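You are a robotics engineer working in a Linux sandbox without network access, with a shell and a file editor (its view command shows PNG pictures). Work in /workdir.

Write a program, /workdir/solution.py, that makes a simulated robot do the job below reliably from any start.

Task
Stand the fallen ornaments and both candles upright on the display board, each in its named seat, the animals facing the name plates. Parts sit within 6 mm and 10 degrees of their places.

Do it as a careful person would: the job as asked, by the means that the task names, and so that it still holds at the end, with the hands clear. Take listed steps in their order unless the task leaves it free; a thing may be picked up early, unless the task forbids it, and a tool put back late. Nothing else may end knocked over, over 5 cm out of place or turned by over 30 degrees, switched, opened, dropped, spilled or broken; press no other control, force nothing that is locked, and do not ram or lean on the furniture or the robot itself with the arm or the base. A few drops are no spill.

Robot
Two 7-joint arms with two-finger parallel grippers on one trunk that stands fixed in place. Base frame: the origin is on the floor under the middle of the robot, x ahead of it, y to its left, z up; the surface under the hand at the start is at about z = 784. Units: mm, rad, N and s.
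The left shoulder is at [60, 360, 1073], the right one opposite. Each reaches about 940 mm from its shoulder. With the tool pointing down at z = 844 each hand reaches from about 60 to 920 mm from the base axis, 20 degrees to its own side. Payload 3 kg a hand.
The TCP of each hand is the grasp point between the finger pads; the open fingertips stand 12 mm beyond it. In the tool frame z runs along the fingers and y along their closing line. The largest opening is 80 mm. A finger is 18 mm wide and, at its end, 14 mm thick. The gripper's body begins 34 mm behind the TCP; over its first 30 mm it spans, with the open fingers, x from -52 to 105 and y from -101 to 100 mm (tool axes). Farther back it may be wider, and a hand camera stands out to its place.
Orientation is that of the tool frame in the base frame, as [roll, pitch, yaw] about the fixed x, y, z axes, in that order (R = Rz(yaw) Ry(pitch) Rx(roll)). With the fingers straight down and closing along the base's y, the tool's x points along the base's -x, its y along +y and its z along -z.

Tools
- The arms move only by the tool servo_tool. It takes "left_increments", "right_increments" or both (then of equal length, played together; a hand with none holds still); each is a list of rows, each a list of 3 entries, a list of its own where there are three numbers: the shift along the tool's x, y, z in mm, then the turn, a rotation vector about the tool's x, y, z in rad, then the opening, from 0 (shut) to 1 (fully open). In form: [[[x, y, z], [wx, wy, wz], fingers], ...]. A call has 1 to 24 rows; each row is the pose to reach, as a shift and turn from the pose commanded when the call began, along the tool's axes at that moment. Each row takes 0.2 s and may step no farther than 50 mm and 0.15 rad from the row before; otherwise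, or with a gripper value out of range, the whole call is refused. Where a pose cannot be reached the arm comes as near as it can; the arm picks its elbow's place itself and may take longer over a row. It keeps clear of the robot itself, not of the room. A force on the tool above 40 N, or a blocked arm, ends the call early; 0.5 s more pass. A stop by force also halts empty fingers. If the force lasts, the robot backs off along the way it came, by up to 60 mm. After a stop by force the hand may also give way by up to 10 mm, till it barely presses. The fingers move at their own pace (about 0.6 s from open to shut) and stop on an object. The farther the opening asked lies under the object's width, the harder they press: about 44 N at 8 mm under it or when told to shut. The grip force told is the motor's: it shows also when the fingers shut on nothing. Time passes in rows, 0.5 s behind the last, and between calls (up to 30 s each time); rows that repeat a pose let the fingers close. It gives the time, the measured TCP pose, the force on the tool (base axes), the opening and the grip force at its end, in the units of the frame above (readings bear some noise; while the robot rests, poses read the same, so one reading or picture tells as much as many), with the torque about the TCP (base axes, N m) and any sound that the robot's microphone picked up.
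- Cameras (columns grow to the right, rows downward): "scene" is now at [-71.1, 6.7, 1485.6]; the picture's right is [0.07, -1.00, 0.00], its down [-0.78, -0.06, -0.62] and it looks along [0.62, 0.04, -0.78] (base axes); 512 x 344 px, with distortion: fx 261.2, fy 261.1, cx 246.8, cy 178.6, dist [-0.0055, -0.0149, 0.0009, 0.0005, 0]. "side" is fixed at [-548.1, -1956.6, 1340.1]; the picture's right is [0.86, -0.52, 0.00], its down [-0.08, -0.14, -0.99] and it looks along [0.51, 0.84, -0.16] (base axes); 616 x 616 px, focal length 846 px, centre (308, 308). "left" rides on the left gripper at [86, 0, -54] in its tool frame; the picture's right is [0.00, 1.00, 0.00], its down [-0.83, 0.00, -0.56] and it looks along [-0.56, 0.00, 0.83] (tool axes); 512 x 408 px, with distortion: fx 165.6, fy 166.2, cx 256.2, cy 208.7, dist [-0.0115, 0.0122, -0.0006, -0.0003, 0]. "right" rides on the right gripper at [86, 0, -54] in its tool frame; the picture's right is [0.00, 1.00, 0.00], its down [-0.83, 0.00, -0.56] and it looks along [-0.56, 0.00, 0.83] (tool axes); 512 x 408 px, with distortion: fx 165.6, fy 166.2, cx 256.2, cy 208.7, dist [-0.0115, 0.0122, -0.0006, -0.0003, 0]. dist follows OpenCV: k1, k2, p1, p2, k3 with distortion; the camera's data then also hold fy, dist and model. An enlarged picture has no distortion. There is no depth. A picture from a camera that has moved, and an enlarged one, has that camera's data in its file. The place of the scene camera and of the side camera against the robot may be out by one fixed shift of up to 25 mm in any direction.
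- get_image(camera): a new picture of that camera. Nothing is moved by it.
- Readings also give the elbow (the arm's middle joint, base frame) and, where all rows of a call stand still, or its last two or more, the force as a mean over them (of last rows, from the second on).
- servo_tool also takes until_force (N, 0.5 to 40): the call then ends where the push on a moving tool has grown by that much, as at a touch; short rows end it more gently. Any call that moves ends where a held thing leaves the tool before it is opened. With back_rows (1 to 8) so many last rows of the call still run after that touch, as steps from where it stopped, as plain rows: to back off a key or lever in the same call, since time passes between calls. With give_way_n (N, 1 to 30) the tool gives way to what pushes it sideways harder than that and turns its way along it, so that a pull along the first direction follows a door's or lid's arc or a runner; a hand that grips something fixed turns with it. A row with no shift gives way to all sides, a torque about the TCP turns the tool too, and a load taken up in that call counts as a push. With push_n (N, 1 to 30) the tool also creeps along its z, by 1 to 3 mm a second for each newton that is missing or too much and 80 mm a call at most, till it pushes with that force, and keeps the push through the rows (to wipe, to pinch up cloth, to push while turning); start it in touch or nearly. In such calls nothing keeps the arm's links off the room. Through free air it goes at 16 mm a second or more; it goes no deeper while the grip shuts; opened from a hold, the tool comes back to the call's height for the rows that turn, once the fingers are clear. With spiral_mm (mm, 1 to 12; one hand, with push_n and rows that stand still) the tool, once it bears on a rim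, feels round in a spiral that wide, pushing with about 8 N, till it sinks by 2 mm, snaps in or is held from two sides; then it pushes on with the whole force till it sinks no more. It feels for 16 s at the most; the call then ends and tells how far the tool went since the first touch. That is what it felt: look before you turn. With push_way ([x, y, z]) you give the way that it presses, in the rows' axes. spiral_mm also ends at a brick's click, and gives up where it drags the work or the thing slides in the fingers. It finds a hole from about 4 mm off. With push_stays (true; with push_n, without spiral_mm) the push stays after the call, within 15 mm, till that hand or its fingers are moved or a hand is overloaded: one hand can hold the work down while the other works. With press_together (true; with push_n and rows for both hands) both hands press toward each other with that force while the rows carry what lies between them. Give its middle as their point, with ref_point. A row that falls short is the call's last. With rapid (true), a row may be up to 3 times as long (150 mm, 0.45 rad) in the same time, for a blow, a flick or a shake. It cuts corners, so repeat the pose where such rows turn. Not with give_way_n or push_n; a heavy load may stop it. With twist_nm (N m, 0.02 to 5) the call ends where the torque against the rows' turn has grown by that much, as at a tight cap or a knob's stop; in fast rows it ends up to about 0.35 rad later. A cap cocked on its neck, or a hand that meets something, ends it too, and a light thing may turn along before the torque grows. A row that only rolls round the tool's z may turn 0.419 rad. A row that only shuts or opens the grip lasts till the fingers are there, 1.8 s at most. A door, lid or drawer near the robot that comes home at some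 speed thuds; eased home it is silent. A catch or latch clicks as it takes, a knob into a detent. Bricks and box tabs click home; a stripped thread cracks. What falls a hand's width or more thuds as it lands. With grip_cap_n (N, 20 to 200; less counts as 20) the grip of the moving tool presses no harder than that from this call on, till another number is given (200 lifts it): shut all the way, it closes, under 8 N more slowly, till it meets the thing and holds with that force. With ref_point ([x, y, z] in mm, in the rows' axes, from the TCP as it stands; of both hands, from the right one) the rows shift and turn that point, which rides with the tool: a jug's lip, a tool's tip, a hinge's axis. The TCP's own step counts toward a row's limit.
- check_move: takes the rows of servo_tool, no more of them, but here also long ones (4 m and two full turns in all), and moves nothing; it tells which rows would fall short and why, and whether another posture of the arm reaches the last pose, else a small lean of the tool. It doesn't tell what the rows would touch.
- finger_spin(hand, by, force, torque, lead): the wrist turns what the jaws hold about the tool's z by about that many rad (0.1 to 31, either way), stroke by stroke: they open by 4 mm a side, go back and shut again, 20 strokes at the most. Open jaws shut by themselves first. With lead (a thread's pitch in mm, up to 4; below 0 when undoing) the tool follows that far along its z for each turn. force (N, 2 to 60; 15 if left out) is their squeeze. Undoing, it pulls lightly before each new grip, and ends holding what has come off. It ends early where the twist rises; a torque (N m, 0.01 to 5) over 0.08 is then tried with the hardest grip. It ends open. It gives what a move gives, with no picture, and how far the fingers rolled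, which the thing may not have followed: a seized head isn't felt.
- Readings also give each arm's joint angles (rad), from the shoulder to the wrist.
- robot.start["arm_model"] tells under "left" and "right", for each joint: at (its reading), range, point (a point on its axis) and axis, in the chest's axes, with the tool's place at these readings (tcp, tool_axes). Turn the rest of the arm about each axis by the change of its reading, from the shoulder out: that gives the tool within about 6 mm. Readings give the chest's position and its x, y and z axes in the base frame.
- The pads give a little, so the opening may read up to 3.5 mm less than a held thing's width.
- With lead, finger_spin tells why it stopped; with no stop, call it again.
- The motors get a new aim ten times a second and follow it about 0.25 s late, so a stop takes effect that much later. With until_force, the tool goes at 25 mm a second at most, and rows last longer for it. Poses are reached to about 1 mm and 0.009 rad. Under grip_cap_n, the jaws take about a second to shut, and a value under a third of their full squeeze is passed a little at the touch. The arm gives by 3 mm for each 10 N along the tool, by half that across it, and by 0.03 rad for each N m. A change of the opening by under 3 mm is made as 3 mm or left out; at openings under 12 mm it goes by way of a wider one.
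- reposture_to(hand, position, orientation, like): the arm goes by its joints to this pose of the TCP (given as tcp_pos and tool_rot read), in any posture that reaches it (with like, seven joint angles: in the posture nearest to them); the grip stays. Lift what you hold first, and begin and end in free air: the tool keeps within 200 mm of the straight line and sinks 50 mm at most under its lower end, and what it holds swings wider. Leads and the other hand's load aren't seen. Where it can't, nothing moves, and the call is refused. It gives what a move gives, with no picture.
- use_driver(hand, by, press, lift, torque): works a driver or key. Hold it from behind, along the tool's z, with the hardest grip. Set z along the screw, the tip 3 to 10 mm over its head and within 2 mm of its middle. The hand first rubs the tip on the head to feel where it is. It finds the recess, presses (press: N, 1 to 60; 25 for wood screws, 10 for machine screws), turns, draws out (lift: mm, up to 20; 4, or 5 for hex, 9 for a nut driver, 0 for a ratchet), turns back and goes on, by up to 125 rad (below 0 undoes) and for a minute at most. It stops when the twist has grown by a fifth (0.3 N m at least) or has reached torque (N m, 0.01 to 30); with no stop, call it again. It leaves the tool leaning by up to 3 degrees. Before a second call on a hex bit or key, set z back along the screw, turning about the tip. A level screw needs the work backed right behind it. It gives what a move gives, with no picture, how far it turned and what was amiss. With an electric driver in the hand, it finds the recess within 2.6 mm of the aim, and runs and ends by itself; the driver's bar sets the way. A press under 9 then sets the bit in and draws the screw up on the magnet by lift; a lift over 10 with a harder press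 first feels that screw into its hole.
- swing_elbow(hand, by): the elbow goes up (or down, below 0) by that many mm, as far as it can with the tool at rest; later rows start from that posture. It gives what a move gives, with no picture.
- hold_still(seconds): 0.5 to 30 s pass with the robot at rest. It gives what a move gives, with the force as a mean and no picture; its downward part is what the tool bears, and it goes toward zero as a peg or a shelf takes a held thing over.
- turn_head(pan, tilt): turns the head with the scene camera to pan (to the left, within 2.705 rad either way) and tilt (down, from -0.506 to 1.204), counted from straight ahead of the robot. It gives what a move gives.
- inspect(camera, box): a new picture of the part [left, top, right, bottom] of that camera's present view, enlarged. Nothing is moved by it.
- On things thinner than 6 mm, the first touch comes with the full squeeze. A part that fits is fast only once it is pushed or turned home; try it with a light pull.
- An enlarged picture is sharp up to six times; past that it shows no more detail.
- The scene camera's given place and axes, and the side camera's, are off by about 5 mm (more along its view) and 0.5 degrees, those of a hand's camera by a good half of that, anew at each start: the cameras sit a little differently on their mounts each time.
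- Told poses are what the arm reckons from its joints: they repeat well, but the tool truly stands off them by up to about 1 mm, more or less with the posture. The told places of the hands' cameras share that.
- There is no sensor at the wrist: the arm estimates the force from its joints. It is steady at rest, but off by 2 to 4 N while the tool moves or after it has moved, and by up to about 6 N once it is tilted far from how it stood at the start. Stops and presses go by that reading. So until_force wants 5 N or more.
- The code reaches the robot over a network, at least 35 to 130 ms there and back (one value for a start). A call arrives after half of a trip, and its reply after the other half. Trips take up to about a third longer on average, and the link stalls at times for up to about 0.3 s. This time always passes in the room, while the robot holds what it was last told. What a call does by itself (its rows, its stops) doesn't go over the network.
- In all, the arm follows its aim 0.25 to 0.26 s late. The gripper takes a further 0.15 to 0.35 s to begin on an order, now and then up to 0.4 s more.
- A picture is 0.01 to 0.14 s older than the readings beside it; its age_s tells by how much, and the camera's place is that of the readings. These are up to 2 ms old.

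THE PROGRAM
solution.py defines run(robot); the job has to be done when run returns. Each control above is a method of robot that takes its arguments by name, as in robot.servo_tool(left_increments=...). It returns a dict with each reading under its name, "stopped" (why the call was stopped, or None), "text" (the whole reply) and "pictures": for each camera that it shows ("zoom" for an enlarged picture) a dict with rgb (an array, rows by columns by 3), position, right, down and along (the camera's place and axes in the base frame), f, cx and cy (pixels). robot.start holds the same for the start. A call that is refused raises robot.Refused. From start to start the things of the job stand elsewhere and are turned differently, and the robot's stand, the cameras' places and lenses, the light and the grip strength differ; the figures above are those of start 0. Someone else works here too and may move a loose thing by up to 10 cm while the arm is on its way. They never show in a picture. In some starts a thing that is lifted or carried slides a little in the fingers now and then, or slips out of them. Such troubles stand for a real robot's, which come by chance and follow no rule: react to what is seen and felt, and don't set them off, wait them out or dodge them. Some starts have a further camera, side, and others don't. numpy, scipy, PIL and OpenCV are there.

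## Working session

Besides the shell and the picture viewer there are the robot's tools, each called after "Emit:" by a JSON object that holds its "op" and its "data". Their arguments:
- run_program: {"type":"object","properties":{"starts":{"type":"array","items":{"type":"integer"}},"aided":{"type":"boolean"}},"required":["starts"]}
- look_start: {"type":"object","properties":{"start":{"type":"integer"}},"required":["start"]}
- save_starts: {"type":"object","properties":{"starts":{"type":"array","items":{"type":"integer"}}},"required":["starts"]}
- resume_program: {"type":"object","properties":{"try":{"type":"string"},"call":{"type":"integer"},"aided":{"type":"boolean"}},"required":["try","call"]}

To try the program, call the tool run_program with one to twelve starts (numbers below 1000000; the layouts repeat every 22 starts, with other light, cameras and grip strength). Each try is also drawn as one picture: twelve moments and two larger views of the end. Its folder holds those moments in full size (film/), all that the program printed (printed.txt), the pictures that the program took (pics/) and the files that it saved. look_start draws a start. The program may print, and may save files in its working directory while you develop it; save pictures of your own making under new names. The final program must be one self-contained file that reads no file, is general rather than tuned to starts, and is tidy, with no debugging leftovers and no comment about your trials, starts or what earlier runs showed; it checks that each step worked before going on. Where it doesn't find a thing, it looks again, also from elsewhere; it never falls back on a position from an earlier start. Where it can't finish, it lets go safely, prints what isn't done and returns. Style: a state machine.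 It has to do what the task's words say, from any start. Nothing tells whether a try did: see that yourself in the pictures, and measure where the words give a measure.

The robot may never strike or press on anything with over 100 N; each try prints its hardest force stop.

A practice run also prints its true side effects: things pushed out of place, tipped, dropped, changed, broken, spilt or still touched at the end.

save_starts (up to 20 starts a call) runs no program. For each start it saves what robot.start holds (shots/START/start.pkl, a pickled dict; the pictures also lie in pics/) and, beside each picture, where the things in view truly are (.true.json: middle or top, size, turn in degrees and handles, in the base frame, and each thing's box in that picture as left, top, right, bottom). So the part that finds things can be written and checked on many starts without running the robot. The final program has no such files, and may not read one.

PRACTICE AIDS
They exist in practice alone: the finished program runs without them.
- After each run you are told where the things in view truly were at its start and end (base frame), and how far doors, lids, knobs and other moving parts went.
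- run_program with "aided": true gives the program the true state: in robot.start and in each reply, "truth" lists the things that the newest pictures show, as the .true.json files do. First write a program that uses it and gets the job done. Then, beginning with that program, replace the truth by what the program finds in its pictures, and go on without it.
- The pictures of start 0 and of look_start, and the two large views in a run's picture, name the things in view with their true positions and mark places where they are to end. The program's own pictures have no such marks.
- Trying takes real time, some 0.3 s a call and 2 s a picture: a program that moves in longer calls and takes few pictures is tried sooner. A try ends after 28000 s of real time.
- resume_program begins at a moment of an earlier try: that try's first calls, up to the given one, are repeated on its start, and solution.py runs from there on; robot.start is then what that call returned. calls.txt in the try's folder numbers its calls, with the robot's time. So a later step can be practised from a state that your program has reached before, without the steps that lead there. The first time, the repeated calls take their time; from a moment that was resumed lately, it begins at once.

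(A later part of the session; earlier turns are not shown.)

```bash
cd /workdir; cat > /tmp/e12.py <<'EOF'
d=load_rec('033_start125'); last=None
for i,r in enumerate(d['views']):
    t=[x for x in r['truth'] or () if 'lion' in x['name']]
    if t:
        c=np.round(t[0]['centre']); k=known(d,i,'lion')
        if last is None or np.abs(c-last).max()>2: print(i,r['cam'],r['tag'],round(r['time']),c,t[0]['tilt'],t[0]['yaw'],None if k is None else apply(k,SHAPES['lion'].centre).round())
        last=c
EOF
tools/run.sh /tmp/e12.py; tools/lg 033_start125 236 400 200 | cut -c1-200
```

```text
0 scene align  0 [672. 302. 803.] 85 6.0 None
46 right pass_on lion 256 [411.   4. 881.] 48 147.0 None
48 scene place lion 276 [367. -14. 845.] 88 120.0 None
51 right place lion 281 [366. -15. 817.] 87 120.0 None
53 right place lion 288 [368. -14. 800.] 87 120.0 None
63 right pass_on lion 368 [410.   2. 879.] 50 148.0 None
65 scene place lion 396 [520. -58. 872.] 0 -180.0 None
68 left place lion 400 [522. -58. 841.] 1 180.0 None
70 left place lion 406 [522. -58. 826.] 1 180.0 None
193 scene survey rhino 1160 [501. -58. 828.] 42 180.0 [521. -59. 826.]
 lower 0.4 [-0.2 0.2 -0.5 -0.3 0.3 -0.2] [0.2, -0.3, -0.6]
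 load tiger [160, 161] [0.9 0.83] moved [-0.2 -0.4 0.3 -0.2 0.1 0.1] err[ 0. -0.8 0.1] tilt 1/0 yaw -150/-149.0 w 24.2 0.7s
verify tiger call 539 view 164 t 935 real 1783
 locate tiger [162, 163] [0.88 0.65] moved [1.13 0.67] err[-2. -0.5 0. ] tilt 0/0 yaw -151/-150.0
survey tiger call 539 view 164 t 935 real 1787
 panda SEAT; rhino [671. -43. 808.]; lion SEAT; spray SEAT; candle SEAT; candle SEAT; tiger [367. -15. 814.]; pot [ 657. -158. 819.]
choose call 545 view 165 t 947 real 1800
 locate rhino [166, 165] [0.87 0.64] moved [0.63 0.17] err[-0.3 -0.5 -0.7] tilt 120/119 yaw -172/-172.0
 locate tiger [168, 167] [0.87 0.73] moved [1.21 0.44] err[-1.5 0.2 -0.7] tilt 0/0 yaw -150/-150.0
 plan tiger right seat cost 0.1 [ 369. -13. 821. -180. -0. -150.] at [ 7. 0. 38.] lean 0 w 27
pick tiger call 555 view 169 t 963 real 1821
 locate tiger [169, 168, 167] [0.84 0.15 0.08] moved [65.02 88.69] err[ 0.8 -0. -0.6] tilt 87/87 yaw -130/-130.0
pick tiger call 558 view 170 t 968 real 1849
 locate tiger [170, 169, 168, 167] [0.84 0.71 0.13 0.08] moved [2.03 0.76] err[-1. -0.8 -0.1] tilt 88/87 yaw -130/-130.0
 grip off [ 0.1 0.3 0.5 -0.1 -0.2 0.1] force [0.7, -0.4, 0.3]
 grip 57.5 57.7 43.8 [0.8, -0.5, 0.3]
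lift tiger call 567 view 171 t 998 real 1875
route tiger call 568 view 171 t 999 real 1879
 plan tiger left pass_on cost 2.5 [ 404. -17. 914. -160. -3. 129.] at [-20. -0. 36.] lean 10 w 32
pass_on tiger call 568 view 171 t 999 real 1881
 load tiger [171, 172] [0.67 0.81] moved [ 0.8 1.3 -1.2 0.3 -0.2 -0.4] err[1.6 0. 1.4] tilt 70/70 yaw -50/-50.0 w 57.5 1.7s
 grip off [ 0.6 -0.1 -0.3 0.2 -0.1 0.2] force [2.2, -6.0, -3.2]
 grip 32.8 32.2 44.0 [1.9, -5.4, -2.8]
route tiger call 584 view 173 t 1030 real 1933
 plan tiger right place cost 0.3 [ 548. -135. 831. -180. -10. 180.] None
place tiger call 584 view 173 t 1030 real 1933
 watch (np.float64(5.3), array([136., 277., 87.])) 0.4s
 load tiger [174, 175] [0.76 0.82] moved [ 0.7 -0.5 0. -0. 0.7 0.3] err[-1.3 -1.3 -0. ] tilt 1/0 yaw 180/180.0 w 32.8 1.0s
 load tiger [176, 177] [0.77 0.81] moved [0.1 0.3 0.2 0.4 0.2 0. ] err[-1.4 -1.6 -0.4] tilt 0/1 yaw 180/180.0 w 32.8 0.8s
 lower -0.4 [-1. 0.5 0.2 0.1 0.2 -0. ] [0.4, -0.7, -2.0]
 load tiger [178, 179] [0.77 0.86] moved [-0.1 0. -0.1 -0.2 0.8 -0.2] err[-1.3 -0.3 0. ] tilt 1/1 yaw -180/-180.0 w 32.8 0.9s
 sits True [-0.5 -0.5 0.1 -0.1 -1. 0.1] err[-1.3 -0.3 0. ] tilt 1/1 yaw -180/-180.0
verify tiger call 609 view 182 t 1061 real 1994
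 locate tiger [180, 181] [0.86 0.51] moved [2.6 1.17] err[-2.9 -3.3 -0.2] tilt 0/0 yaw 179/-180.0
 sits True [-0.7 -0.3 -0.2 0.1 0. -0.3] err[-1.6 -1.4 -0.5] tilt 0/0 yaw 180/-180.0
survey tiger call 609 view 182 t 1061 real 1999
 panda SEAT; rhino [671. -43. 808.]; lion SEAT; spray SEAT; candle SEAT; candle SEAT; tiger SEAT; pot [ 657. -158. 819.]
choose call 615 view 183 t 1074 real 2013
 locate rhino [184, 183] [0.87 0.65] moved [0.25 0.14] err[-0.1 -0.6 -0.7] tilt 120/119 yaw -172/-172.0
 locate pot [187, 186] [0.87 0.59] moved [4. 0.72] err[-103.4 67.1 -61.3] tilt 84/84 yaw -12/-104.0
 plan pot right shift cost 4.6 [ 661. -158. 835. 180. 16. 166.] at [-19. 0. 44.] lean 100 w 66
pick pot call 626 view 188 t 1092 real 2037
 locate pot [188, 187, 186] [0.91 0.83 0.68] moved [1.05 0.68] err[-103.1 67. -60.3] tilt 85/84 yaw -10/-104.0
 grip off [-0.6 0.5 0.4 -0.2 0.1 0.1] force [0.8, -0.9, 0.1]
 grip 65.8 66.0 43.5 [1.4, -0.7, 0.4]
shift pot call 633 view 189 t 1107 real 2051
recover pot call 639 view 189 t 1119 real 2067
survey pot call 639 view 189 t 1119 real 2067
 panda SEAT; rhino [671. -43. 808.]; lion SEAT; spray SEAT; candle SEAT; candle SEAT; tiger SEAT; pot [ 655. -218. 817.]
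choose call 642 view 190 t 1123 real 2073
 locate rhino [191, 190] [0.88 0.49] moved [0.8 2.83] err[ 0.1 0.1 -1. ] tilt 120/119 yaw -172/-172.0
 plan rhino right pass cost 10.2 [ 665. -41. 809. 170. 3. -173.] at [19. 1. 26.] lean 110 w 56
pick rhino call 646 view 192 t 1130 real 2092
 locate rhino [192, 191, 190] [0.84 0.84 0.52] moved [0.62 0.57] err[ 0.4 -0.2 -0.6] tilt 119/119 yaw -171/-172.0
 grip off [ 0.1 0.2 -0.6 -0.2 -0.1 -0.2] force [0.0, -0.2, -1.6]
 grip 54.6 56.4 44.3 [-0.1, -0.3, -2.8]
lift rhino call 652 view 193 t 1148 real 2110
route rhino call 653 view 193 t 1150 real 2113
 plan rhino right pass_on cost 3.6 [ 401. -10. 914. -150. 9. -15.] at [-18. 0. 34.] lean 20 w 39
pass_on rhino call 653 view 193 t 1150 real 2114
 stop 654 reposture_to right stopped (right hand): the held thing left the tool; the commanded pose [626. -41.7 883.7] [ 1.8 -2.4 0.6]
 HOPFAIL right [0.4 0.67 0.07 1.76 0.15 0.61 0.21] [ 0.43 0.48 0.06 1.95 0.32 0.58 -0.39] [ 0.42 0.49 0.07 1.95 0.3 0.57 -0.34] 29.0 49.0 48.0 other [-0.22 -1. -0.02 2.85 -0.01 1.3 -0.23]
 TROUBLE the rhino slipped out of the right hand
recover rhino call 655 view 193 t 1154 real 2120
survey rhino call 656 view 193 t 1156 real 2121
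 panda SEAT; rhino [659. -89. 808.]; lion SEAT; spray SEAT; candle SEAT; candle SEAT; tiger SEAT; pot [ 655. -218. 817.]
choose call 660 view 195 t 1160 real 2133
 locate rhino [196, 195] [0.88 0.65] moved [3.6 2.63] err[ 0. 0.3 -0.8] tilt 121/120 yaw -153/-152.0
 plan rhino right pass cost 14.6 [650. -92. 813. 169. -7. 29.] at [19. 3. 25.] lean 110 w 56
pick rhino call 664 view 197 t 1169 real 2149
 locate rhino [197, 196, 195] [0.89 0.86 0.64] moved [0.7 0.6] err[-0.1 -0.3 -0.5] tilt 121/120 yaw -152/-152.0
 grip off [-0.2 0. -0. 0. 0.1 -0.1] force [0.8, -1.0, -0.6]
 grip 54.6 56.4 43.9 [0.9, -1.1, -0.3]
lift rhino call 670 view 198 t 1188 real 2168
route rhino call 671 view 198 t 1190 real 2170
 plan rhino right pass_on cost 3.2 [ 368. 8. 1005. -150. -9. -45.] at [-18. 0. 34.] lean 20 w 39
pass_on rhino call 671 view 198 t 1190 real 2172
 load rhino [198, 199] [0.7 0.75] moved [ 0.5 -0.8 0.6 -6.2 1.4 0.4] err[-0.7 -0.4 -0.1] tilt 87/86 yaw 138/139.0 w 53.6 0.6s
 grip off [-0.2 0.4 -0.3 0.2 -0.2 0.2] force [7.6, 2.1, -2.0]
 grip 38.2 38.8 43.4 [7.7, 1.9, -1.9]
route rhino call 684 view 200 t 1215 real 2210
 plan rhino left place cost 1.6 [ 548. 188. 829. -180. -20. 180.] None
place rhino call 684 view 200 t 1215 real 2211
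 watch (np.float64(4.9), array([-175., -258., 160.])) 0.4s
 load rhino [201, 202] [0.74 0.92] moved [ 0. 0.4 0.5 -1. -5.4 -0.9] err[ 0.3 -0.1 0.1] tilt 6/7 yaw 180/180.0 w 38.2 0.7s
 load rhino [203, 204] [0.79 0.89] moved [0.1 0.2 0.5 0.3 0.3 0.1] err[ 0.4 0.6 -0.2] tilt 1/1 yaw 180/180.0 w 38.2 0.7s
 lower -0.8 [-0.8 0.1 0.5 0.1 0.1 0. ] [1.0, 0.2, 2.3]
 load rhino [205, 206] [0.8 0.91] moved [-0.2 -0.4 -0.8 -0.4 0.8 -0. ] err[ 0.8 0.3 -0.1] tilt 1/0 yaw 180/180.0 w 38.2 0.6s
 sits True [-0.5 0.1 0.1 -0.2 -0.9 -0.1] err[ 0.8 0.3 -0.1] tilt 1/0 yaw 180/180.0
verify rhino call 707 view 209 t 1240 real 2254
 locate rhino [207, 208] [0.8 0.89] moved [0.77 0.63] err[ 0.5 0.7 -0.7] tilt 0/0 yaw 180/180.0
 sits True [-0.4 -0.2 -0.2 -0. -0.3 -0.1] err[ 0.5 0.6 -0.5] tilt 0/0 yaw 180/180.0
survey rhino call 707 view 209 t 1240 real 2257
 panda SEAT; rhino SEAT; lion SEAT; spray SEAT; candle SEAT; candle SEAT; tiger SEAT; pot [ 655. -218. 817.]
choose call 712 view 210 t 1249 real 2267
 locate pot [212, 211] [0.86 0.41] moved [1.28 2.09] err[-103.3 68.3 -61.5] tilt 84/84 yaw 5/-105.0
 plan pot left pass cost 9.9 [ 675. -225. 837. 177. 36. 164.] at [-19. 0. 64.] lean 120 w 72
pick pot call 717 view 213 t 1255 real 2277
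 locate pot [213, 212, 211] [0.94 0.54 0.64] moved [1.71 2.49] err[-103.6 68.7 -59.9] tilt 84/84 yaw -17/-105.0
 grip off [-0.7 -2. 0.3 -0.1 0.1 0.1] force [0.5, -0.7, -0.5]
 grip 70.7 72.2 44.4 [0.8, 0.4, -0.6]
lift pot call 728 view 214 t 1279 real 2298
route pot call 731 view 214 t 1286 real 2311
 plan pot left pass_on cost 4.8 [385. 18. 972. 0. 80. -90.] at [19. -0. 64.] lean 80 w 71
pass_on pot call 731 view 214 t 1286 real 2312
 load pot [214, 215] [0.76 0.5 ] moved [ 0.9 -0.1 -0.4 -0.8 0.6 0.4] err[ 40.3 -0.4 -132.2] tilt 21/20 yaw -89/-180.0 w 70.7 2.4s
 grip off [-0.2 -0.9 -0. 0.3 -0.1 0.1] force [4.0, -5.2, -1.1]
 grip 69.7 71.1 44.3 [5.1, -5.3, -1.3]
route pot call 748 view 216 t 1321 real 2369
 plan pot right place cost 2.6 [ 528. -250. 859. 180. -80. 90.] None
place pot call 748 view 216 t 1321 real 2369
 watch (np.float64(7.5), array([160., 297., 71.])) 0.6s
 load pot [217, 218] [0.58 0.83] moved [ 0.2 -0.7 -2.3 -0.2 -0.2 0.5] err[ 39. -50.7 -122.6] tilt 1/1 yaw -90/179.0 w 69.7 4.6s
 load pot [219, 220] [0.58 0.84] moved [ 1.2 -0.6 -0.1 -0. -0. -0.7] err[ 40.3 -49.4 -121.4] tilt 1/1 yaw -90/179.0 w 69.7 3.9s
 lower -0.1 [-0. -0.3 0.3 -0.1 0.3 0.1] [2.5, -6.2, 0.8]
 load pot [221, 222] [0.56 0.83] moved [-0.9 0.3 0.1 -0.2 0.5 0.2] err[ 39.1 -49.5 -122.6] tilt 1/0 yaw -90/179.0 w 69.7 4.1s
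 sits True [-1.1 -0.1 -0.8 -0.2 0.8 -0.3] err[ 39.1 -49.5 -122.6] tilt 1/0 yaw -90/179.0
verify pot call 771 view 225 t 1359 real 2444
 locate pot [223, 224] [0.61 0.6 ] moved [3.21 1.4 ] err[ 37.6 -51.6 -120.8] tilt 0/0 yaw -89/179.0
 sits True [-2.1 0.2 0.2 0.1 1.5 -0.5] err[ 39.2 -48.9 -121.6] tilt 1/0 yaw -91/179.0
survey pot call 771 view 225 t 1359 real 2446
 panda SEAT; rhino SEAT; lion SEAT; spray SEAT; candle SEAT; candle SEAT; tiger SEAT; pot SEAT
choose call 778 view 227 t 1371 real 2459
finish call 778 view 227 t 1371 real 2459
end 778 227 1371.4 2459.028781414032 310.177523522
```

```bash
cd /workdir; cat > /tmp/e13.py <<'EOF'
d=load_rec('033_start125'); sh=SHAPES['lion']
for i in (182,193,194,209,225,226):
    c=cell_at(d,i); t=[x for x in c.things if x.name=='lion'][0]; v=d['view'](i); v.camera.cell=c; sc=c.screens(t)
    f=fit_resting(sh,t.pose,[v],sc)
    print(i,v.tag,round(v.focal),'as is',round(agreement(sh,t.pose,v,sc),2),'fit',round(agreement(sh,f,v,sc),2),np.array(difference(f,t.pose,sh.centre)),'col',round(colour_match(sh,f,v,sc,1),2),len(visible_outline(sh,f,v,sc)[0]),
      'sight',v.sees(sh.outline(t.pose,v.eye)[0],sc).mean().round(2))
EOF
tools/run.sh /tmp/e13.py; tools/run.sh dev/view.py 033_start125 182:lion 193:lion 194:lion 209:lion 225:lion 226:lion
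```

```text
182 survey tiger 393 as is 0.77 fit 0.78 [0.31 1.05] col 0.61 97 sight 1.0
193 survey rhino 393 as is 0.61 fit 0.67 [3.43 3.51] col 0.51 96 sight 1.0
194 survey rhino 1438 as is 0.43 fit 0.46 [1.02 2.44] col 0.65 84 sight 0.75
209 survey rhino 393 as is 0.59 fit 0.67 [3.27 3.58] col 0.51 96 sight 1.0
225 survey pot 393 as is 0.6 fit 0.7 [2.43 2.66] col 0.51 96 sight 1.0
226 survey pot 1436 as is 0.0 fit 0.0 [0.11 0.2 ] col 1 0 sight 0.0
```

View /workdir/viz/m.png

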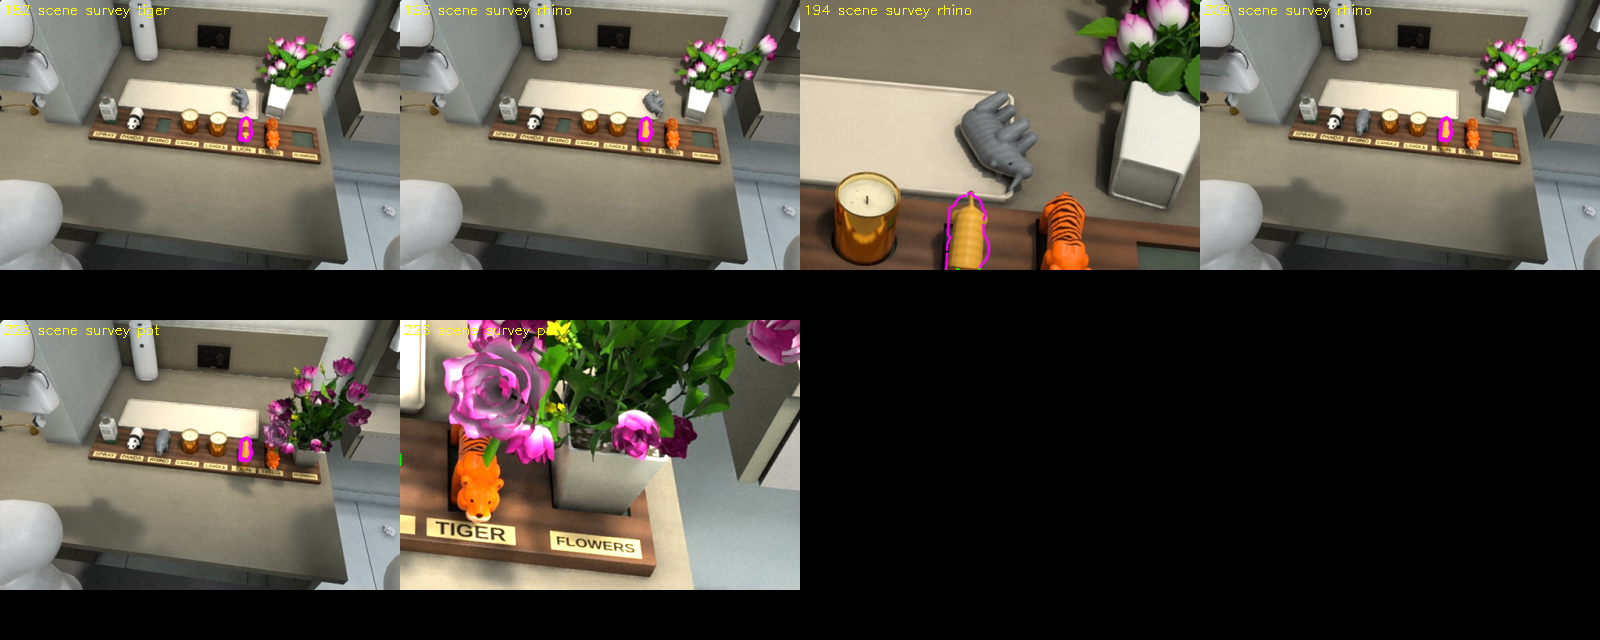

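```bash
cd /workdir; cat > /tmp/e14.py <<'EOF'
import os
NAMES={'spray':'spray','candle':'gold candle','pot':'flower pot'}
def stir(shape,frame,before,now,screens):
    points,normals,mixes=visible_outline(shape,frame,now,screens)
    if len(points)<20: return None
    (old,clear),(new,clear2)=(v.edges(points,normals,5,mixes) for v in (before,now))
    a=np.average(np.abs(new-old)>1.2,weights=clear+1e-6)
    band=points[:,None]+normals[:,None]*np.linspace(-6,3,7)[:,None]
    x,y=(np.diff(v.sample(v.tones,band),axis=1)*(1,2.5,2) for v in (before,now))
    return a,float((x*y).sum()/np.sqrt((x*x).sum()*(y*y).sum())),len(points)
out=[]
for run in sys.argv[1:]:
  for r in sorted(glob.glob(f'/workdir/runs/{run}_start*')):
    name=os.path.basename(r)
    if not os.path.exists(r+'/rec.pkl'): continue
    d=load_rec(name); tags=d['tags']
    ov=[i for i,(cam,tag) in enumerate(tags) if cam=='scene' and tag.startswith('survey') and not tags[i-1][1].startswith('survey')]
    prev=None
    for i in ov:
        v=d['view'](i); R=d['views'][i]
        if prev is not None:
            pi,pv=prev; P=d['views'][pi]
            for k,((n,p),s) in enumerate(zip(R['things'],R['seats'])):
                if s is None or P['seats'][k]!=s or p is None: continue
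                sc=[move_balls(q,SHAPES[m].balls) for RR in (R,P) for j,(m,q) in enumerate(RR['things']) if j!=k and q is not None]
                res=stir(SHAPES[n],p,pv,v,sc)
                ce=apply(p,SHAPES[n].centre); T=[]
                for RR in (P,R):
                    c=[x for x in RR['truth'] or () if NAMES.get(n,n) in x['name'] and 'small' not in x['name'] and 'button' not in x['name']]
                    T.append(min(c,key=lambda x:np.linalg.norm(x['centre']-ce)) if c else None)
                mv=np.linalg.norm(np.array(T[0]['centre'])-T[1]['centre']) if T[0] and T[1] else -1
                if res: out.append((name,pi,i,n,*res,mv))
        prev=(i,v)
pickle.dump(out,open('/tmp/stir.pkl','wb'))
still=np.array([o[4:7] for o in out if 0<=o[7]<0.5]); print(len(still),'edge',np.percentile(still[:,0],[50,90,99,99.9,100]),'corr',np.percentile(still[:,1],[50,10,1,.1,0]))
for o in out:
    if o[7]>=0.5 or o[7]<0 and o[5]<.9 or o[4]>0.3 or o[5]<0.85: print(o[:4],np.round(o[4:],2))
EOF
time tools/run.sh /tmp/e14.py 033 032 031 2>&1 | tail -70
```

```text
1845 edge [0.02 0.07 0.32 0.55 0.81] corr [0.99 0.98 0.89 0.52 0.32]
('033_start113', 202, 222, 'tiger') [ 0.4   0.92 71.    0.  ]
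('033_start113', 222, 240, 'tiger') [ 0.39  0.91 71.    0.  ]
('033_start113', 240, 257, 'tiger') [ 0.35  0.91 70.    0.  ]
('033_start117', 165, 189, 'tiger') [ 0.39  0.9  79.    0.  ]
('033_start122', 211, 227, 'lion') [  0.3    0.85 107.     0.  ]
('033_start122', 211, 227, 'tiger') [  0.39   0.9  158.     0.  ]
('033_start124', 164, 192, 'rhino') [  0.01   0.99 124.     1.  ]
('033_start124', 164, 192, 'lion') [  0.2    0.92 102.     1.  ]
('033_start124', 164, 192, 'spray') [  0.07   0.98 125.     1.  ]
('033_start124', 164, 192, 'candle') [  0.04   0.99 123.     1.  ]
('033_start124', 164, 192, 'tiger') [ 0.35  0.95 84.    0.  ]
('033_start125', 189, 193, 'lion') [ 0.53  0.67 98.   21.1 ]
('033_start125', 209, 225, 'tiger') [ 0.34  0.93 80.    0.  ]
('033_start127', 171, 187, 'lion') [ 0.33  0.91 99.    0.  ]
('033_start129', 188, 206, 'panda') [  0.01   1.   123.     1.  ]
('032_start22', 198, 220, 'tiger') [  0.85  -0.15 164.    49.42]
('032_start24', 91, 106, 'lion') [ 0.01  0.99 98.    1.  ]
('032_start24', 182, 192, 'panda') [  0.2    0.94 120.     1.  ]
('032_start24', 182, 192, 'rhino') [  0.2    0.95 127.     1.  ]
('032_start24', 182, 192, 'lion') [ 0.39  0.91 98.    1.  ]
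('032_start24', 182, 192, 'spray') [  0.14   0.94 128.     1.  ]
('032_start24', 182, 192, 'candle') [  0.36   0.92 125.     2.  ]
('032_start24', 182, 192, 'candle') [  0.24   0.92 124.     1.  ]
('032_start24', 182, 192, 'tiger') [  0.85  -0.23 135.    37.35]
('032_start24', 192, 213, 'tiger') [  0.85  -0.21 140.    34.55]
('032_start25', 209, 232, 'lion') [  0.19   0.89 103.     1.  ]
('032_start25', 209, 232, 'tiger') [ 0.44  0.9  88.    0.  ]
('032_start26', 201, 217, 'tiger') [  0.95  -0.12 147.    96.55]
('032_start26', 217, 236, 'tiger') [  0.88  -0.17 147.    97.5 ]
('032_start27', 136, 154, 'lion') [ 0.03  0.99 99.    1.  ]
('032_start27', 187, 193, 'lion') [ 0.78  0.32 99.    1.  ]
('032_start27', 187, 193, 'candle') [  0.32   0.75 124.     0.  ]
('032_start27', 187, 193, 'tiger') [  0.81   0.17 142.     6.08]
('032_start27', 193, 204, 'candle') [ 0.39  0.5  49.    0.  ]
('032_start27', 193, 204, 'tiger') [ 0.57 -0.17 70.   13.45]
('032_start27', 218, 230, 'candle') [ 0.88  0.16 49.    3.61]
('032_start27', 298, 303, 'candle') [ 0.27  0.52 49.    0.  ]
('032_start27', 303, 312, 'candle') [ 0.81  0.32 49.    0.  ]
('032_start29', 178, 193, 'tiger') [  0.33   0.93 104.     0.  ]
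('032_start31', 160, 203, 'rhino') [  0.     0.99 127.     1.  ]
('032_start31', 160, 203, 'candle') [  0.04   0.99 125.     1.  ]
('032_start32', 171, 175, 'candle') [  0.5    0.79 124.     0.  ]
('032_start32', 181, 197, 'candle') [  0.26   0.8  124.     0.  ]
('032_start32', 197, 212, 'tiger') [ 0.42  0.91 68.    0.  ]
('032_start33', 162, 180, 'lion') [ 0.29  0.83 83.    0.  ]
('032_start33', 162, 180, 'tiger') [ 0.59  0.67 75.    0.  ]
('031_start0', 190, 205, 'tiger') [  0.36   0.91 124.     0.  ]
('031_start2', 169, 173, 'lion') [  0.3    0.92 102.     1.  ]
('031_start20', 210, 231, 'spray') [  0.06   0.99 124.     1.  ]
('031_start21', 182, 186, 'lion') [ 0.55  0.87 97.    0.  ]
('031_start21', 182, 186, 'tiger') [  0.85  -0.24 150.    85.71]
('031_start21', 414, 421, 'lion') [ 0.18  0.96 97.    1.  ]
('031_start3', 125, 142, 'rhino') [  0.     0.99 122.     1.  ]
('031_start3', 175, 192, 'tiger') [ 0.39  0.93 96.    0.  ]
('031_start4', 90, 105, 'spray') [  0.03   1.   125.     1.  ]
('031_start8', 104, 121, 'lion') [ 0.    0.99 98.    1.  ]
('031_start8', 178, 193, 'tiger') [ 0.38  0.94 85.    0.  ]
real	0m15.893s
user	0m14.599s
sys	0m0.840s
```

```bash
cd /workdir; PYTHONPATH=tools python3 - <<'EOF'
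from sub import *
sub('src/66_search.py','''def sweep(cell, missing):''','''def watch_seat(cell, thing, view):
    """Compares a seated thing's outline with the last overview. If that has changed, its seat has to be checked anew."""
    screens = cell.screens(thing)
    if thing.seat and thing.last_seen:
        before, earlier_screens = thing.last_seen
        points, normals, _ = visible_outline(thing.shape, thing.pose, view, screens + earlier_screens)
        if len(points) > 20:
            band = points[:, None] + normals[:, None] * np.linspace(-6, 3, 7)[:, None]
            old, new = (unit((np.diff(one.sample(one.tones, band), axis=1) * (1, 2.5, 2)).ravel()) for one in (before, view))
            thing.seat = thing.seat if old @ new > 0.82 else None
    thing.last_seen = thing.seat and (view, screens)


def sweep(cell, missing):''')
sub('src/66_search.py','''    spot_freshener(cell, view)
    sweep(''','''    for thing in cell.things:
        watch_seat(cell, thing, view)
    spot_freshener(cell, view)
    sweep(''')
sub('src/60_cell.py','self.pose = self.picked_at = self.seat = None','self.pose = self.picked_at = self.seat = self.last_seen = None')
EOF
tools/run.sh dev/view.py 033_start113 65:lion 67:lion 68:lion 83:lion 114:lion 259:lion; cat dev/play.py | head -40
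```

```text
BASE=None
FRESH={0: [295.0, 262.0], 1: [358.0, 244.0], 2: [332.0, 271.0], 3: [325.0, 271.0], 4: [303.0, 298.0], 5: [366.0, 312.0], 6: [324.0, 255.0], 7: [350.0, 326.0], 8: [371.0, 313.0], 9: [309.0, 250.0], 10: [327.0, 318.0], 11: [311.0, 321.0], 12: [354.0, 245.0], 13: [375.0, 291.0], 14: [339.0, 314.0], 15: [359.0, 255.0], 16: [347.0, 238.0], 17: [309.0, 303.0], 18: [313.0, 235.0], 19: [320.0, 315.0], 20: [370.0, 256.0], 21: [354.0, 322.0]}
def layout(n):
    global BASE
    if BASE is None:
        d=load_rec('016_start13'); BASE=d['views'][-1]['things'],json.load(open('/workdir/shots/13/pics/000_scene.true.json'))['things']
    c=Cell(FakeRobot(n)); T={}
    for f in glob.glob(f'/workdir/shots/{n}/pics/*.true.json'):
        for t in json.load(open(f))['things']: T[t['name'],t.get('tilt',0)<10]=t
    by=T['display board',True]['centre'][1]; c.board=c.room=pose(None,(518,by,801))
    for t,(name,p) in zip(c.things,BASE[0]):
        key={'spray':'room spray bottle','candle':'gold candle','pot':'artificial flower pot'}.get(name,'toy '+name); up=p[2,2]>.7
        a=[x for x in BASE[1] if x['name']==key and (x['tilt']<10)==up][0]; b=T[key,up]
        t.pose=pose(turn(Z,b['yaw']-a['yaw']),b['centre'])@pose(None,-np.array(a['centre']))@p
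    F=T.get(('air freshener',True)); c.freshener=c.board@pose(None,(*(np.array(FRESH[n])+(4,3)),-17))
    for h in c.hands.values(): c.robot.set(h.name,h.arm.outline(h.home[None])[0][0],h.home)
    c.readings.update(c.robot.r); return c,F is not None
def say(r):
    return f"{r.hand.name[0]} {r.purpose} c{r.cost:.1f} at{apply(r.grasp.tool,(0,0,12)).round()} dir{r.grasp.tool[:3,2].round(1)} lean{r.grasp.lean:.0f}/{math.degrees(math.acos(min(1,-r.goal[2,2]))):.0f} w{r.grasp.width:.0f}"
def play(n):
    c,F=layout(n); print('start',n,'freshener',F); j=Job(c.robot); j.cell=c
    for k in range(20):
        t0=time.time()
        for t,p in j.agenda():
            r=plan_pick(c,t,p)
            if r: break
            print('   --',t.name,p)
        else: break
        o=plan_onward(r.hand,t,r.grasp,r.purpose,r.place); s=say(r); t.picks[r.purpose]+=1
        if r.purpose=='shift': s+=f' {(o.place-t.pose)[:3,3]}'
        if r.purpose=='pass':
            g=o.takes.grasp; s+=f" -> at{apply(g.tool,(0,0,12)).round()} dir{g.tool[:3,2].round(1)} gap{passing_gap(r.grasp,g,inverse(r.grasp.tool)@g.tool):.0f} pc{partners(t.shape,r.grasp)[0][0]:.1f} c{o.cost:.1f}"; o=plan_seating(r.hand.other,t,g)
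        print('  ',t.name,' '.join(s.split()),f'on{o.cost:.1f} {time.time()-t0:.1f}s'); t.pose,t.seat=o.place,o.seat
    print('undone',[t.name for t in c.things if not t.seat])
for n in map(int,sys.argv[1:]): play(n); sys.stdout.flush()
```

View /workdir/viz/m.png

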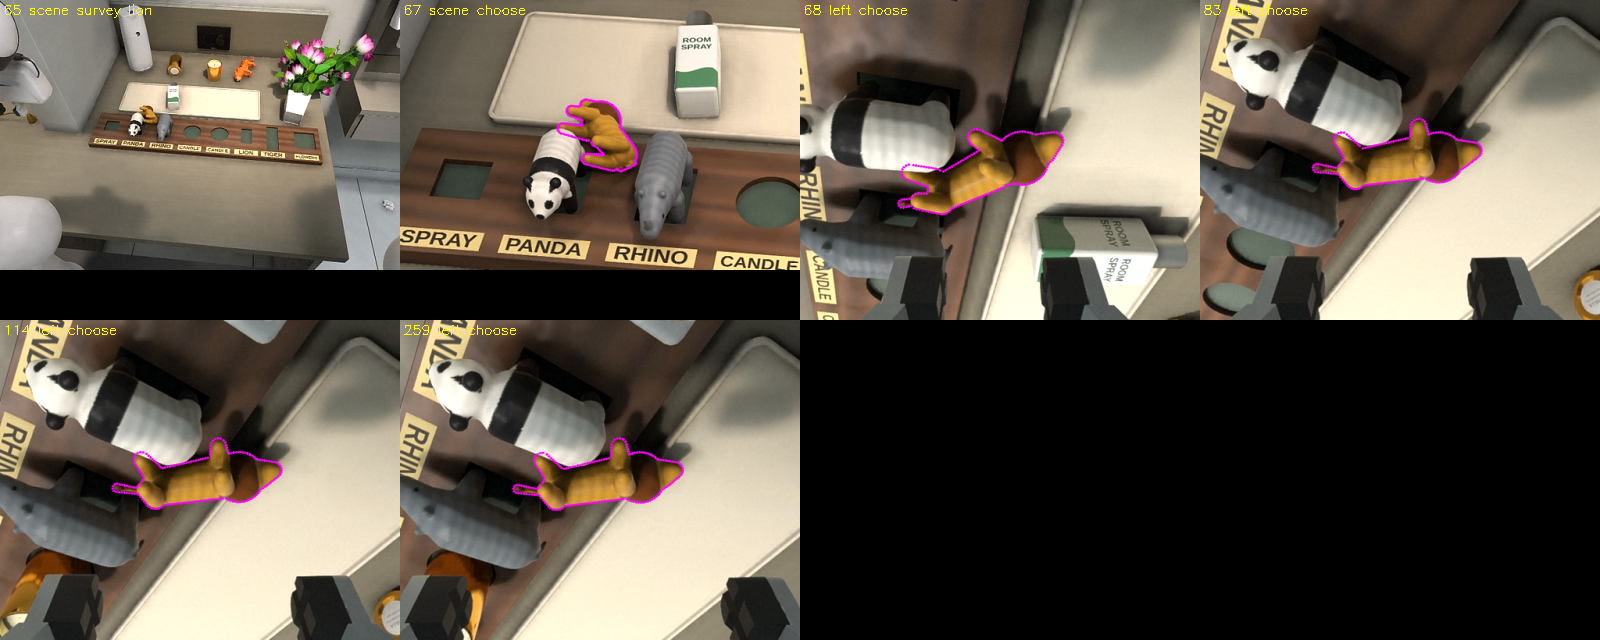

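```bash
cd /workdir; PYTHONPATH=tools python3 - <<'EOF'
from sub import *
between('src/35_shapes.py','def head_grips(','def pot_grips','''def head_grips(x, z):
    """By the head, across its height or at any roll from that."""
    closings = [turn(Y, pitch) @ Z for pitch in (-40, -20, 0, 20, 40)] + [turn(X, roll) @ Z for roll in (-60, -30, 30, 60, 90)]
    return [((x, 0, z), closing, ALL_ROUND[::2], abs(closing[1])) for closing in closings]


''')
sub('src/35_shapes.py','A rough one may turn the thing, and only does to slide it a little.','A rough one may turn the thing, and only does to get it out of a tight place.')
sub('src/70_plans.py','''    return 0.0


def pick_obstacles''','''    return 4.0 * (purpose == "clear" and grasp.rough)


def pick_obstacles''')
sub('src/70_plans.py','pick_options(cell, thing, "shift" in purposes)','pick_options(cell, thing, "shift" in purposes or "clear" in purposes)')
sub('src/70_plans.py','POT_ROOM, AMPLE_POT_ROOM = 40.0, 130.0','FINGER_ROOM, POT_ROOM, AMPLE_POT_ROOM = 30.0, 40.0, 130.0')
sub('src/60_cell.py','''        self.picks, self.setbacks, self.failed_grips = collections.Counter(), 0, []
''','''        self.picks, self.setbacks, self.failed_grips = collections.Counter(), 0, []
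        self.made_way = False
''')
sub('src/80_skills.py','''    thing.pose, thing.seat, thing.picked_at = None, None, place
''','''    thing.made_way = thing.seat is not None
    thing.pose, thing.seat, thing.picked_at = None, None, place
''')
between('src/90_job.py','    def agenda(self):','    def choose(self):','''    def hindering(self, things, due):
        """Those of the things that leave too little room for the work on the due ones, the worst first."""
        def room(thing):
            if thing.shape.leafy:
                return ball_gaps(thing.balls[None], self.cell.room_wanted(due))[0] / AMPLE_POT_ROOM
            return ball_gaps(thing.balls[None], np.vstack([NOTHING, *(other.balls for other in due)]))[0] / FINGER_ROOM

        return sorted((thing for thing in things if thing not in due and room(thing) < 1), key=room)

    def agenda(self):
        """What to try next, the best first: things, each with the purposes to pick it up for.

        A round says how often a thing may have been moved for a purpose that does not end in its seat.
        A thing that has left its seat to make way goes back when the others are done.
        """
        able = [thing for thing in sorted(self.cell.placed(), key=lambda thing: thing.setbacks // 4)
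                if thing.setbacks < MOST_SETBACKS and thing.picks.total() < MOST_PICKS]
        small, pots = ([thing for thing in able if thing.shape.leafy == leafy and not thing.seat] for leafy in (False, True))
        due = [thing for thing in small if not thing.made_way] or small
        crowding_pots = [pot for pot in pots if any(ball_gaps(thing.balls[None], pot.balls)[0] < POT_ROOM for thing in due)]
        rounds = ((crowding_pots, SHIFT, 1), (due, WAYS_TO_SEAT, 2), (self.hindering(pots, due), SHIFT, 3),
                  (due, LAY, 1), (due, SHIFT, 1), (due, CLEAR, 1), (self.hindering(able, due), CLEAR, 2),
                  (due, WAYS_TO_SEAT, 5), (due, LAY, 5), (due, SHIFT, 3), (due, CLEAR, 3),
                  (small, WAYS_TO_SEAT, 5), (pots, WAYS_TO_SEAT, 5), (pots, LAY, 5))
        tries = [(thing, tuple(one for one in purposes if one in ("seat", "pass") or thing.picks[one] < most))
                 for things, purposes, most in rounds for thing in things]
        return [(thing, purposes) for thing, purposes in dict.fromkeys(tries) if purposes]

''')
EOF
grep -n "def ball_gaps" -A12 src/*.py; grep -n "^NOTHING" src/*.py
python3 - <<'EOF'
s=open('/workdir/dev/play.py').read()
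s=s.replace("def play(n):\n    c,F=layout(n); print('start',n,'freshener',F); j=Job(c.robot); j.cell=c\n    for k in range(20):",
"def play(n,c=None,steps=20):\n    if c is None: c,F=layout(n); print('start',n,'freshener',F)\n    j=Job(c.robot); j.cell=c\n    for k in range(steps):")
s=s.replace("t.pose,t.seat=o.place,o.seat","t.made_way=t.seat is not None; t.pose,t.seat=o.place,o.seat")
s=s.replace("for n in map(int,sys.argv[1:]): play(n); sys.stdout.flush()","")
s=s.replace("return f\"{r.hand.name[0]} {r.purpose}","return f\"{r.hand.name[0]} {r.purpose}{'(rough)'*r.grasp.rough}")
open('/workdir/dev/playlib.py','w').write(s)
EOF
(cat dev/playlib.py; echo "for n in map(int,sys.argv[1:]): play(n); sys.stdout.flush()") > dev/play.py
(cat dev/playlib.py; cat <<'EOF'
d=load_rec('033_start113')
for i in (69,260-1):
    c=cell_at(d,i,3); print('view',i); play(3,c,4)
EOF
) > /tmp/e15.py; tools/run.sh /tmp/e15.py | cut -c1-200
```

```text
src/10_geometry.py:172:def ball_gaps(moving, fixed):
src/10_geometry.py-173-    """Least gap between each set of moving balls (n, k, 4) and the fixed balls (m, 4)."""
src/10_geometry.py-174-    flat = moving.reshape(-1, 4)
src/10_geometry.py-175-    gaps = (cdist(flat[:, :3], fixed[:, :3]) - fixed[:, 3]).min(1) - flat[:, 3]
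src/10_geometry.py-176-    return gaps.reshape(moving.shape[:2]).min(1)
src/10_geometry.py:35:NOTHING = np.array([(0, 0, -1e4, 0)])       # one ball (x, y, z, radius) far from everything
view 69
   -- lion ('seat', 'stand', 'pass')
   spray l stand c4.8 at[ 0. 12. 73.] dir[ 0. 1. -0.] lean90/2 w36 on0.7 4.1s
   -- lion ('seat', 'stand', 'pass')
   spray l seat c3.3 at[ 0. 8. 63.] dir[ 0. 0.6 -0.8] lean40/40 w36 on1.1 0.7s
   -- lion ('seat', 'stand', 'pass')
   candle l seat c1.3 at[ 0. 2. 28.] dir[ 0. 0.2 -1. ] lean10/10 w50 on0.5 2.9s
   -- lion ('seat', 'stand', 'pass')
   candle l pass c14.1 at[ 0. 3. 36.] dir[0. 0.5 0.9] lean150/60 w50 -> at[ 0. 0. 28.] dir[ 0. 0. -1.] gap22 pc0.2 c2.1 on0.3 2.8s
undone ['lion', 'tiger', 'pot']
view 259
   -- lion ('seat', 'stand', 'pass')
   -- lion ('lay',)
   -- lion ('shift',)
   -- lion ('clear',)
   panda r clear c4.6 at[14. 0. 24.] dir[-0.5 0. -0.9] lean30/30 w35 on0.6 7.1s
   -- lion ('seat', 'stand', 'pass')
   lion l lay c23.2 at[-4. -5. 40.] dir[-0.2 -0.9 0.5] lean119/16 w25 on0.9 2.5s
   -- lion ('seat', 'stand', 'pass')
   lion l shift c3.0 at[ -0. -11. 43.] dir[-0. -0.9 0.5] lean120/11 w26 [-15.05 -29.98 0. ] on1.7 3.7s
   -- lion ('seat', 'stand', 'pass')
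   lion l clear c3.3 at[ -0. -11. 43.] dir[-0. -0.9 0.5] lean120/11 w26 on1.8 2.8s
undone ['panda', 'lion']
```

```bash
cd /workdir; (cat dev/playlib.py; cat <<'EOF'
d=load_rec('033_start113'); c=cell_at(d,69,3); t=c.things[2]
for n in ('lion','panda','rhino','tiger'):
    sh=SHAPES[n]; t0=time.time(); G=[g for g in sh.grasps if g.rough]; print(n,len(sh.grasps),len(G),round(time.time()-t0,1),collections.Counter(tuple(np.abs(g.tool[:3,1]).round(1).tolist()) for g in G))
grasps,frames,ways,costs=pick_options(c,t,True)
obs=pick_obstacles(c,t)
cl=np.array([clearance(obs,ways[k:k+1],g.opening)[0] for k,g in enumerate(grasps)])
for k in np.argsort(-cl)[:12]:
    g=grasps[k]; print(g.rough,round(cl[k],1),costs[k],apply(g.tool,(0,0,12)).round(),g.tool[:3,2].round(1),g.tool[:3,1].round(1),round(g.width),six(ways[k,-1]).round())
print(six(t.pose))
EOF
) > /tmp/e16.py; tools/run.sh /tmp/e16.py | cut -c1-330
```

```text
lion 1949 314 2.1 Counter({(0.0, 0.9, 0.5): 124, (0.6, 0.0, 0.8): 68, (0.0, 1.0, 0.0): 62, (0.3, 0.0, 0.9): 60})
panda 2179 487 1.8 Counter({(0.0, 0.9, 0.5): 124, (0.0, 0.5, 0.9): 106, (0.3, 0.0, 0.9): 72, (0.6, 0.0, 0.8): 70, (0.0, 1.0, 0.0): 63, (0.0, 0.0, 1.0): 52})
rhino 2078 401 1.9 Counter({(0.0, 0.9, 0.5): 118, (0.0, 0.5, 0.9): 116, (0.0, 0.0, 1.0): 70, (0.0, 1.0, 0.0): 65, (0.3, 0.0, 0.9): 32})
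tiger 2087 519 2.1 Counter({(0.0, 0.5, 0.9): 132, (0.0, 0.9, 0.5): 121, (0.3, 0.0, 0.9): 102, (0.0, 0.0, 1.0): 72, (0.0, 1.0, 0.0): 60, (0.6, 0.0, 0.8): 32})
False -8.4 inf [ 1. -5. 39.] [ 0.2 -0.9  0.3] [0.  0.3 0.9] 26 [ 573.  237.  817. -158.   -8.   37.]
False -8.4 inf [ 1. -5. 39.] [ 0.2 -0.9  0.3] [-0.  -0.3 -0.9] 26 [ 573.  237.  817.  158.    8. -143.]
False -8.4 inf [-0. -5. 39.] [-0.  -0.9  0.3] [ 0.  -0.3 -0.9] 26 [ 574.  238.  817.  159.   -2. -140.]
False -8.4 inf [-0. -5. 39.] [-0.  -0.9  0.3] [-0.   0.3  0.9] 26 [ 574.  238.  817. -159.    2.   40.]
False -8.4 inf [-3. -5. 39.] [-0.  -0.9  0.3] [-0.   0.3  0.9] 25 [ 572.  236.  817. -159.    2.   40.]
False -8.4 inf [-3. -5. 39.] [-0.  -0.9  0.3] [ 0.  -0.3 -0.9] 25 [ 572.  236.  817.  159.   -2. -140.]
False -8.9 inf [-0. -9. 40.] [-0.  -0.9  0.3] [-0.   0.3  0.9] 26 [ 573.  239.  814. -159.    2.   40.]
False -8.9 inf [-0. -9. 40.] [-0.  -0.9  0.3] [ 0.  -0.3 -0.9] 26 [ 573.  239.  814.  159.   -2. -140.]
False -8.9 inf [-3. -9. 40.] [-0.  -0.9  0.3] [-0.   0.3  0.9] 25 [ 571.  237.  814. -159.    2.   40.]
False -8.9 inf [-3. -9. 40.] [-0.  -0.9  0.3] [ 0.  -0.3 -0.9] 25 [ 571.  237.  814.  159.   -2. -140.]
False -9.3 inf [-1. -5. 40.] [-0.2 -0.9  0.5] [-0.   0.5  0.9] 26 [ 574.  240.  818. -168.   11.   42.]
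False -9.3 inf [-1. -5. 40.] [-0.2 -0.9  0.5] [ 0.  -0.5 -0.9] 26 [ 574.  240.  818.  168.  -11. -138.]
[555.2  261.23 835.74 131.44   1.64  40.44]
```

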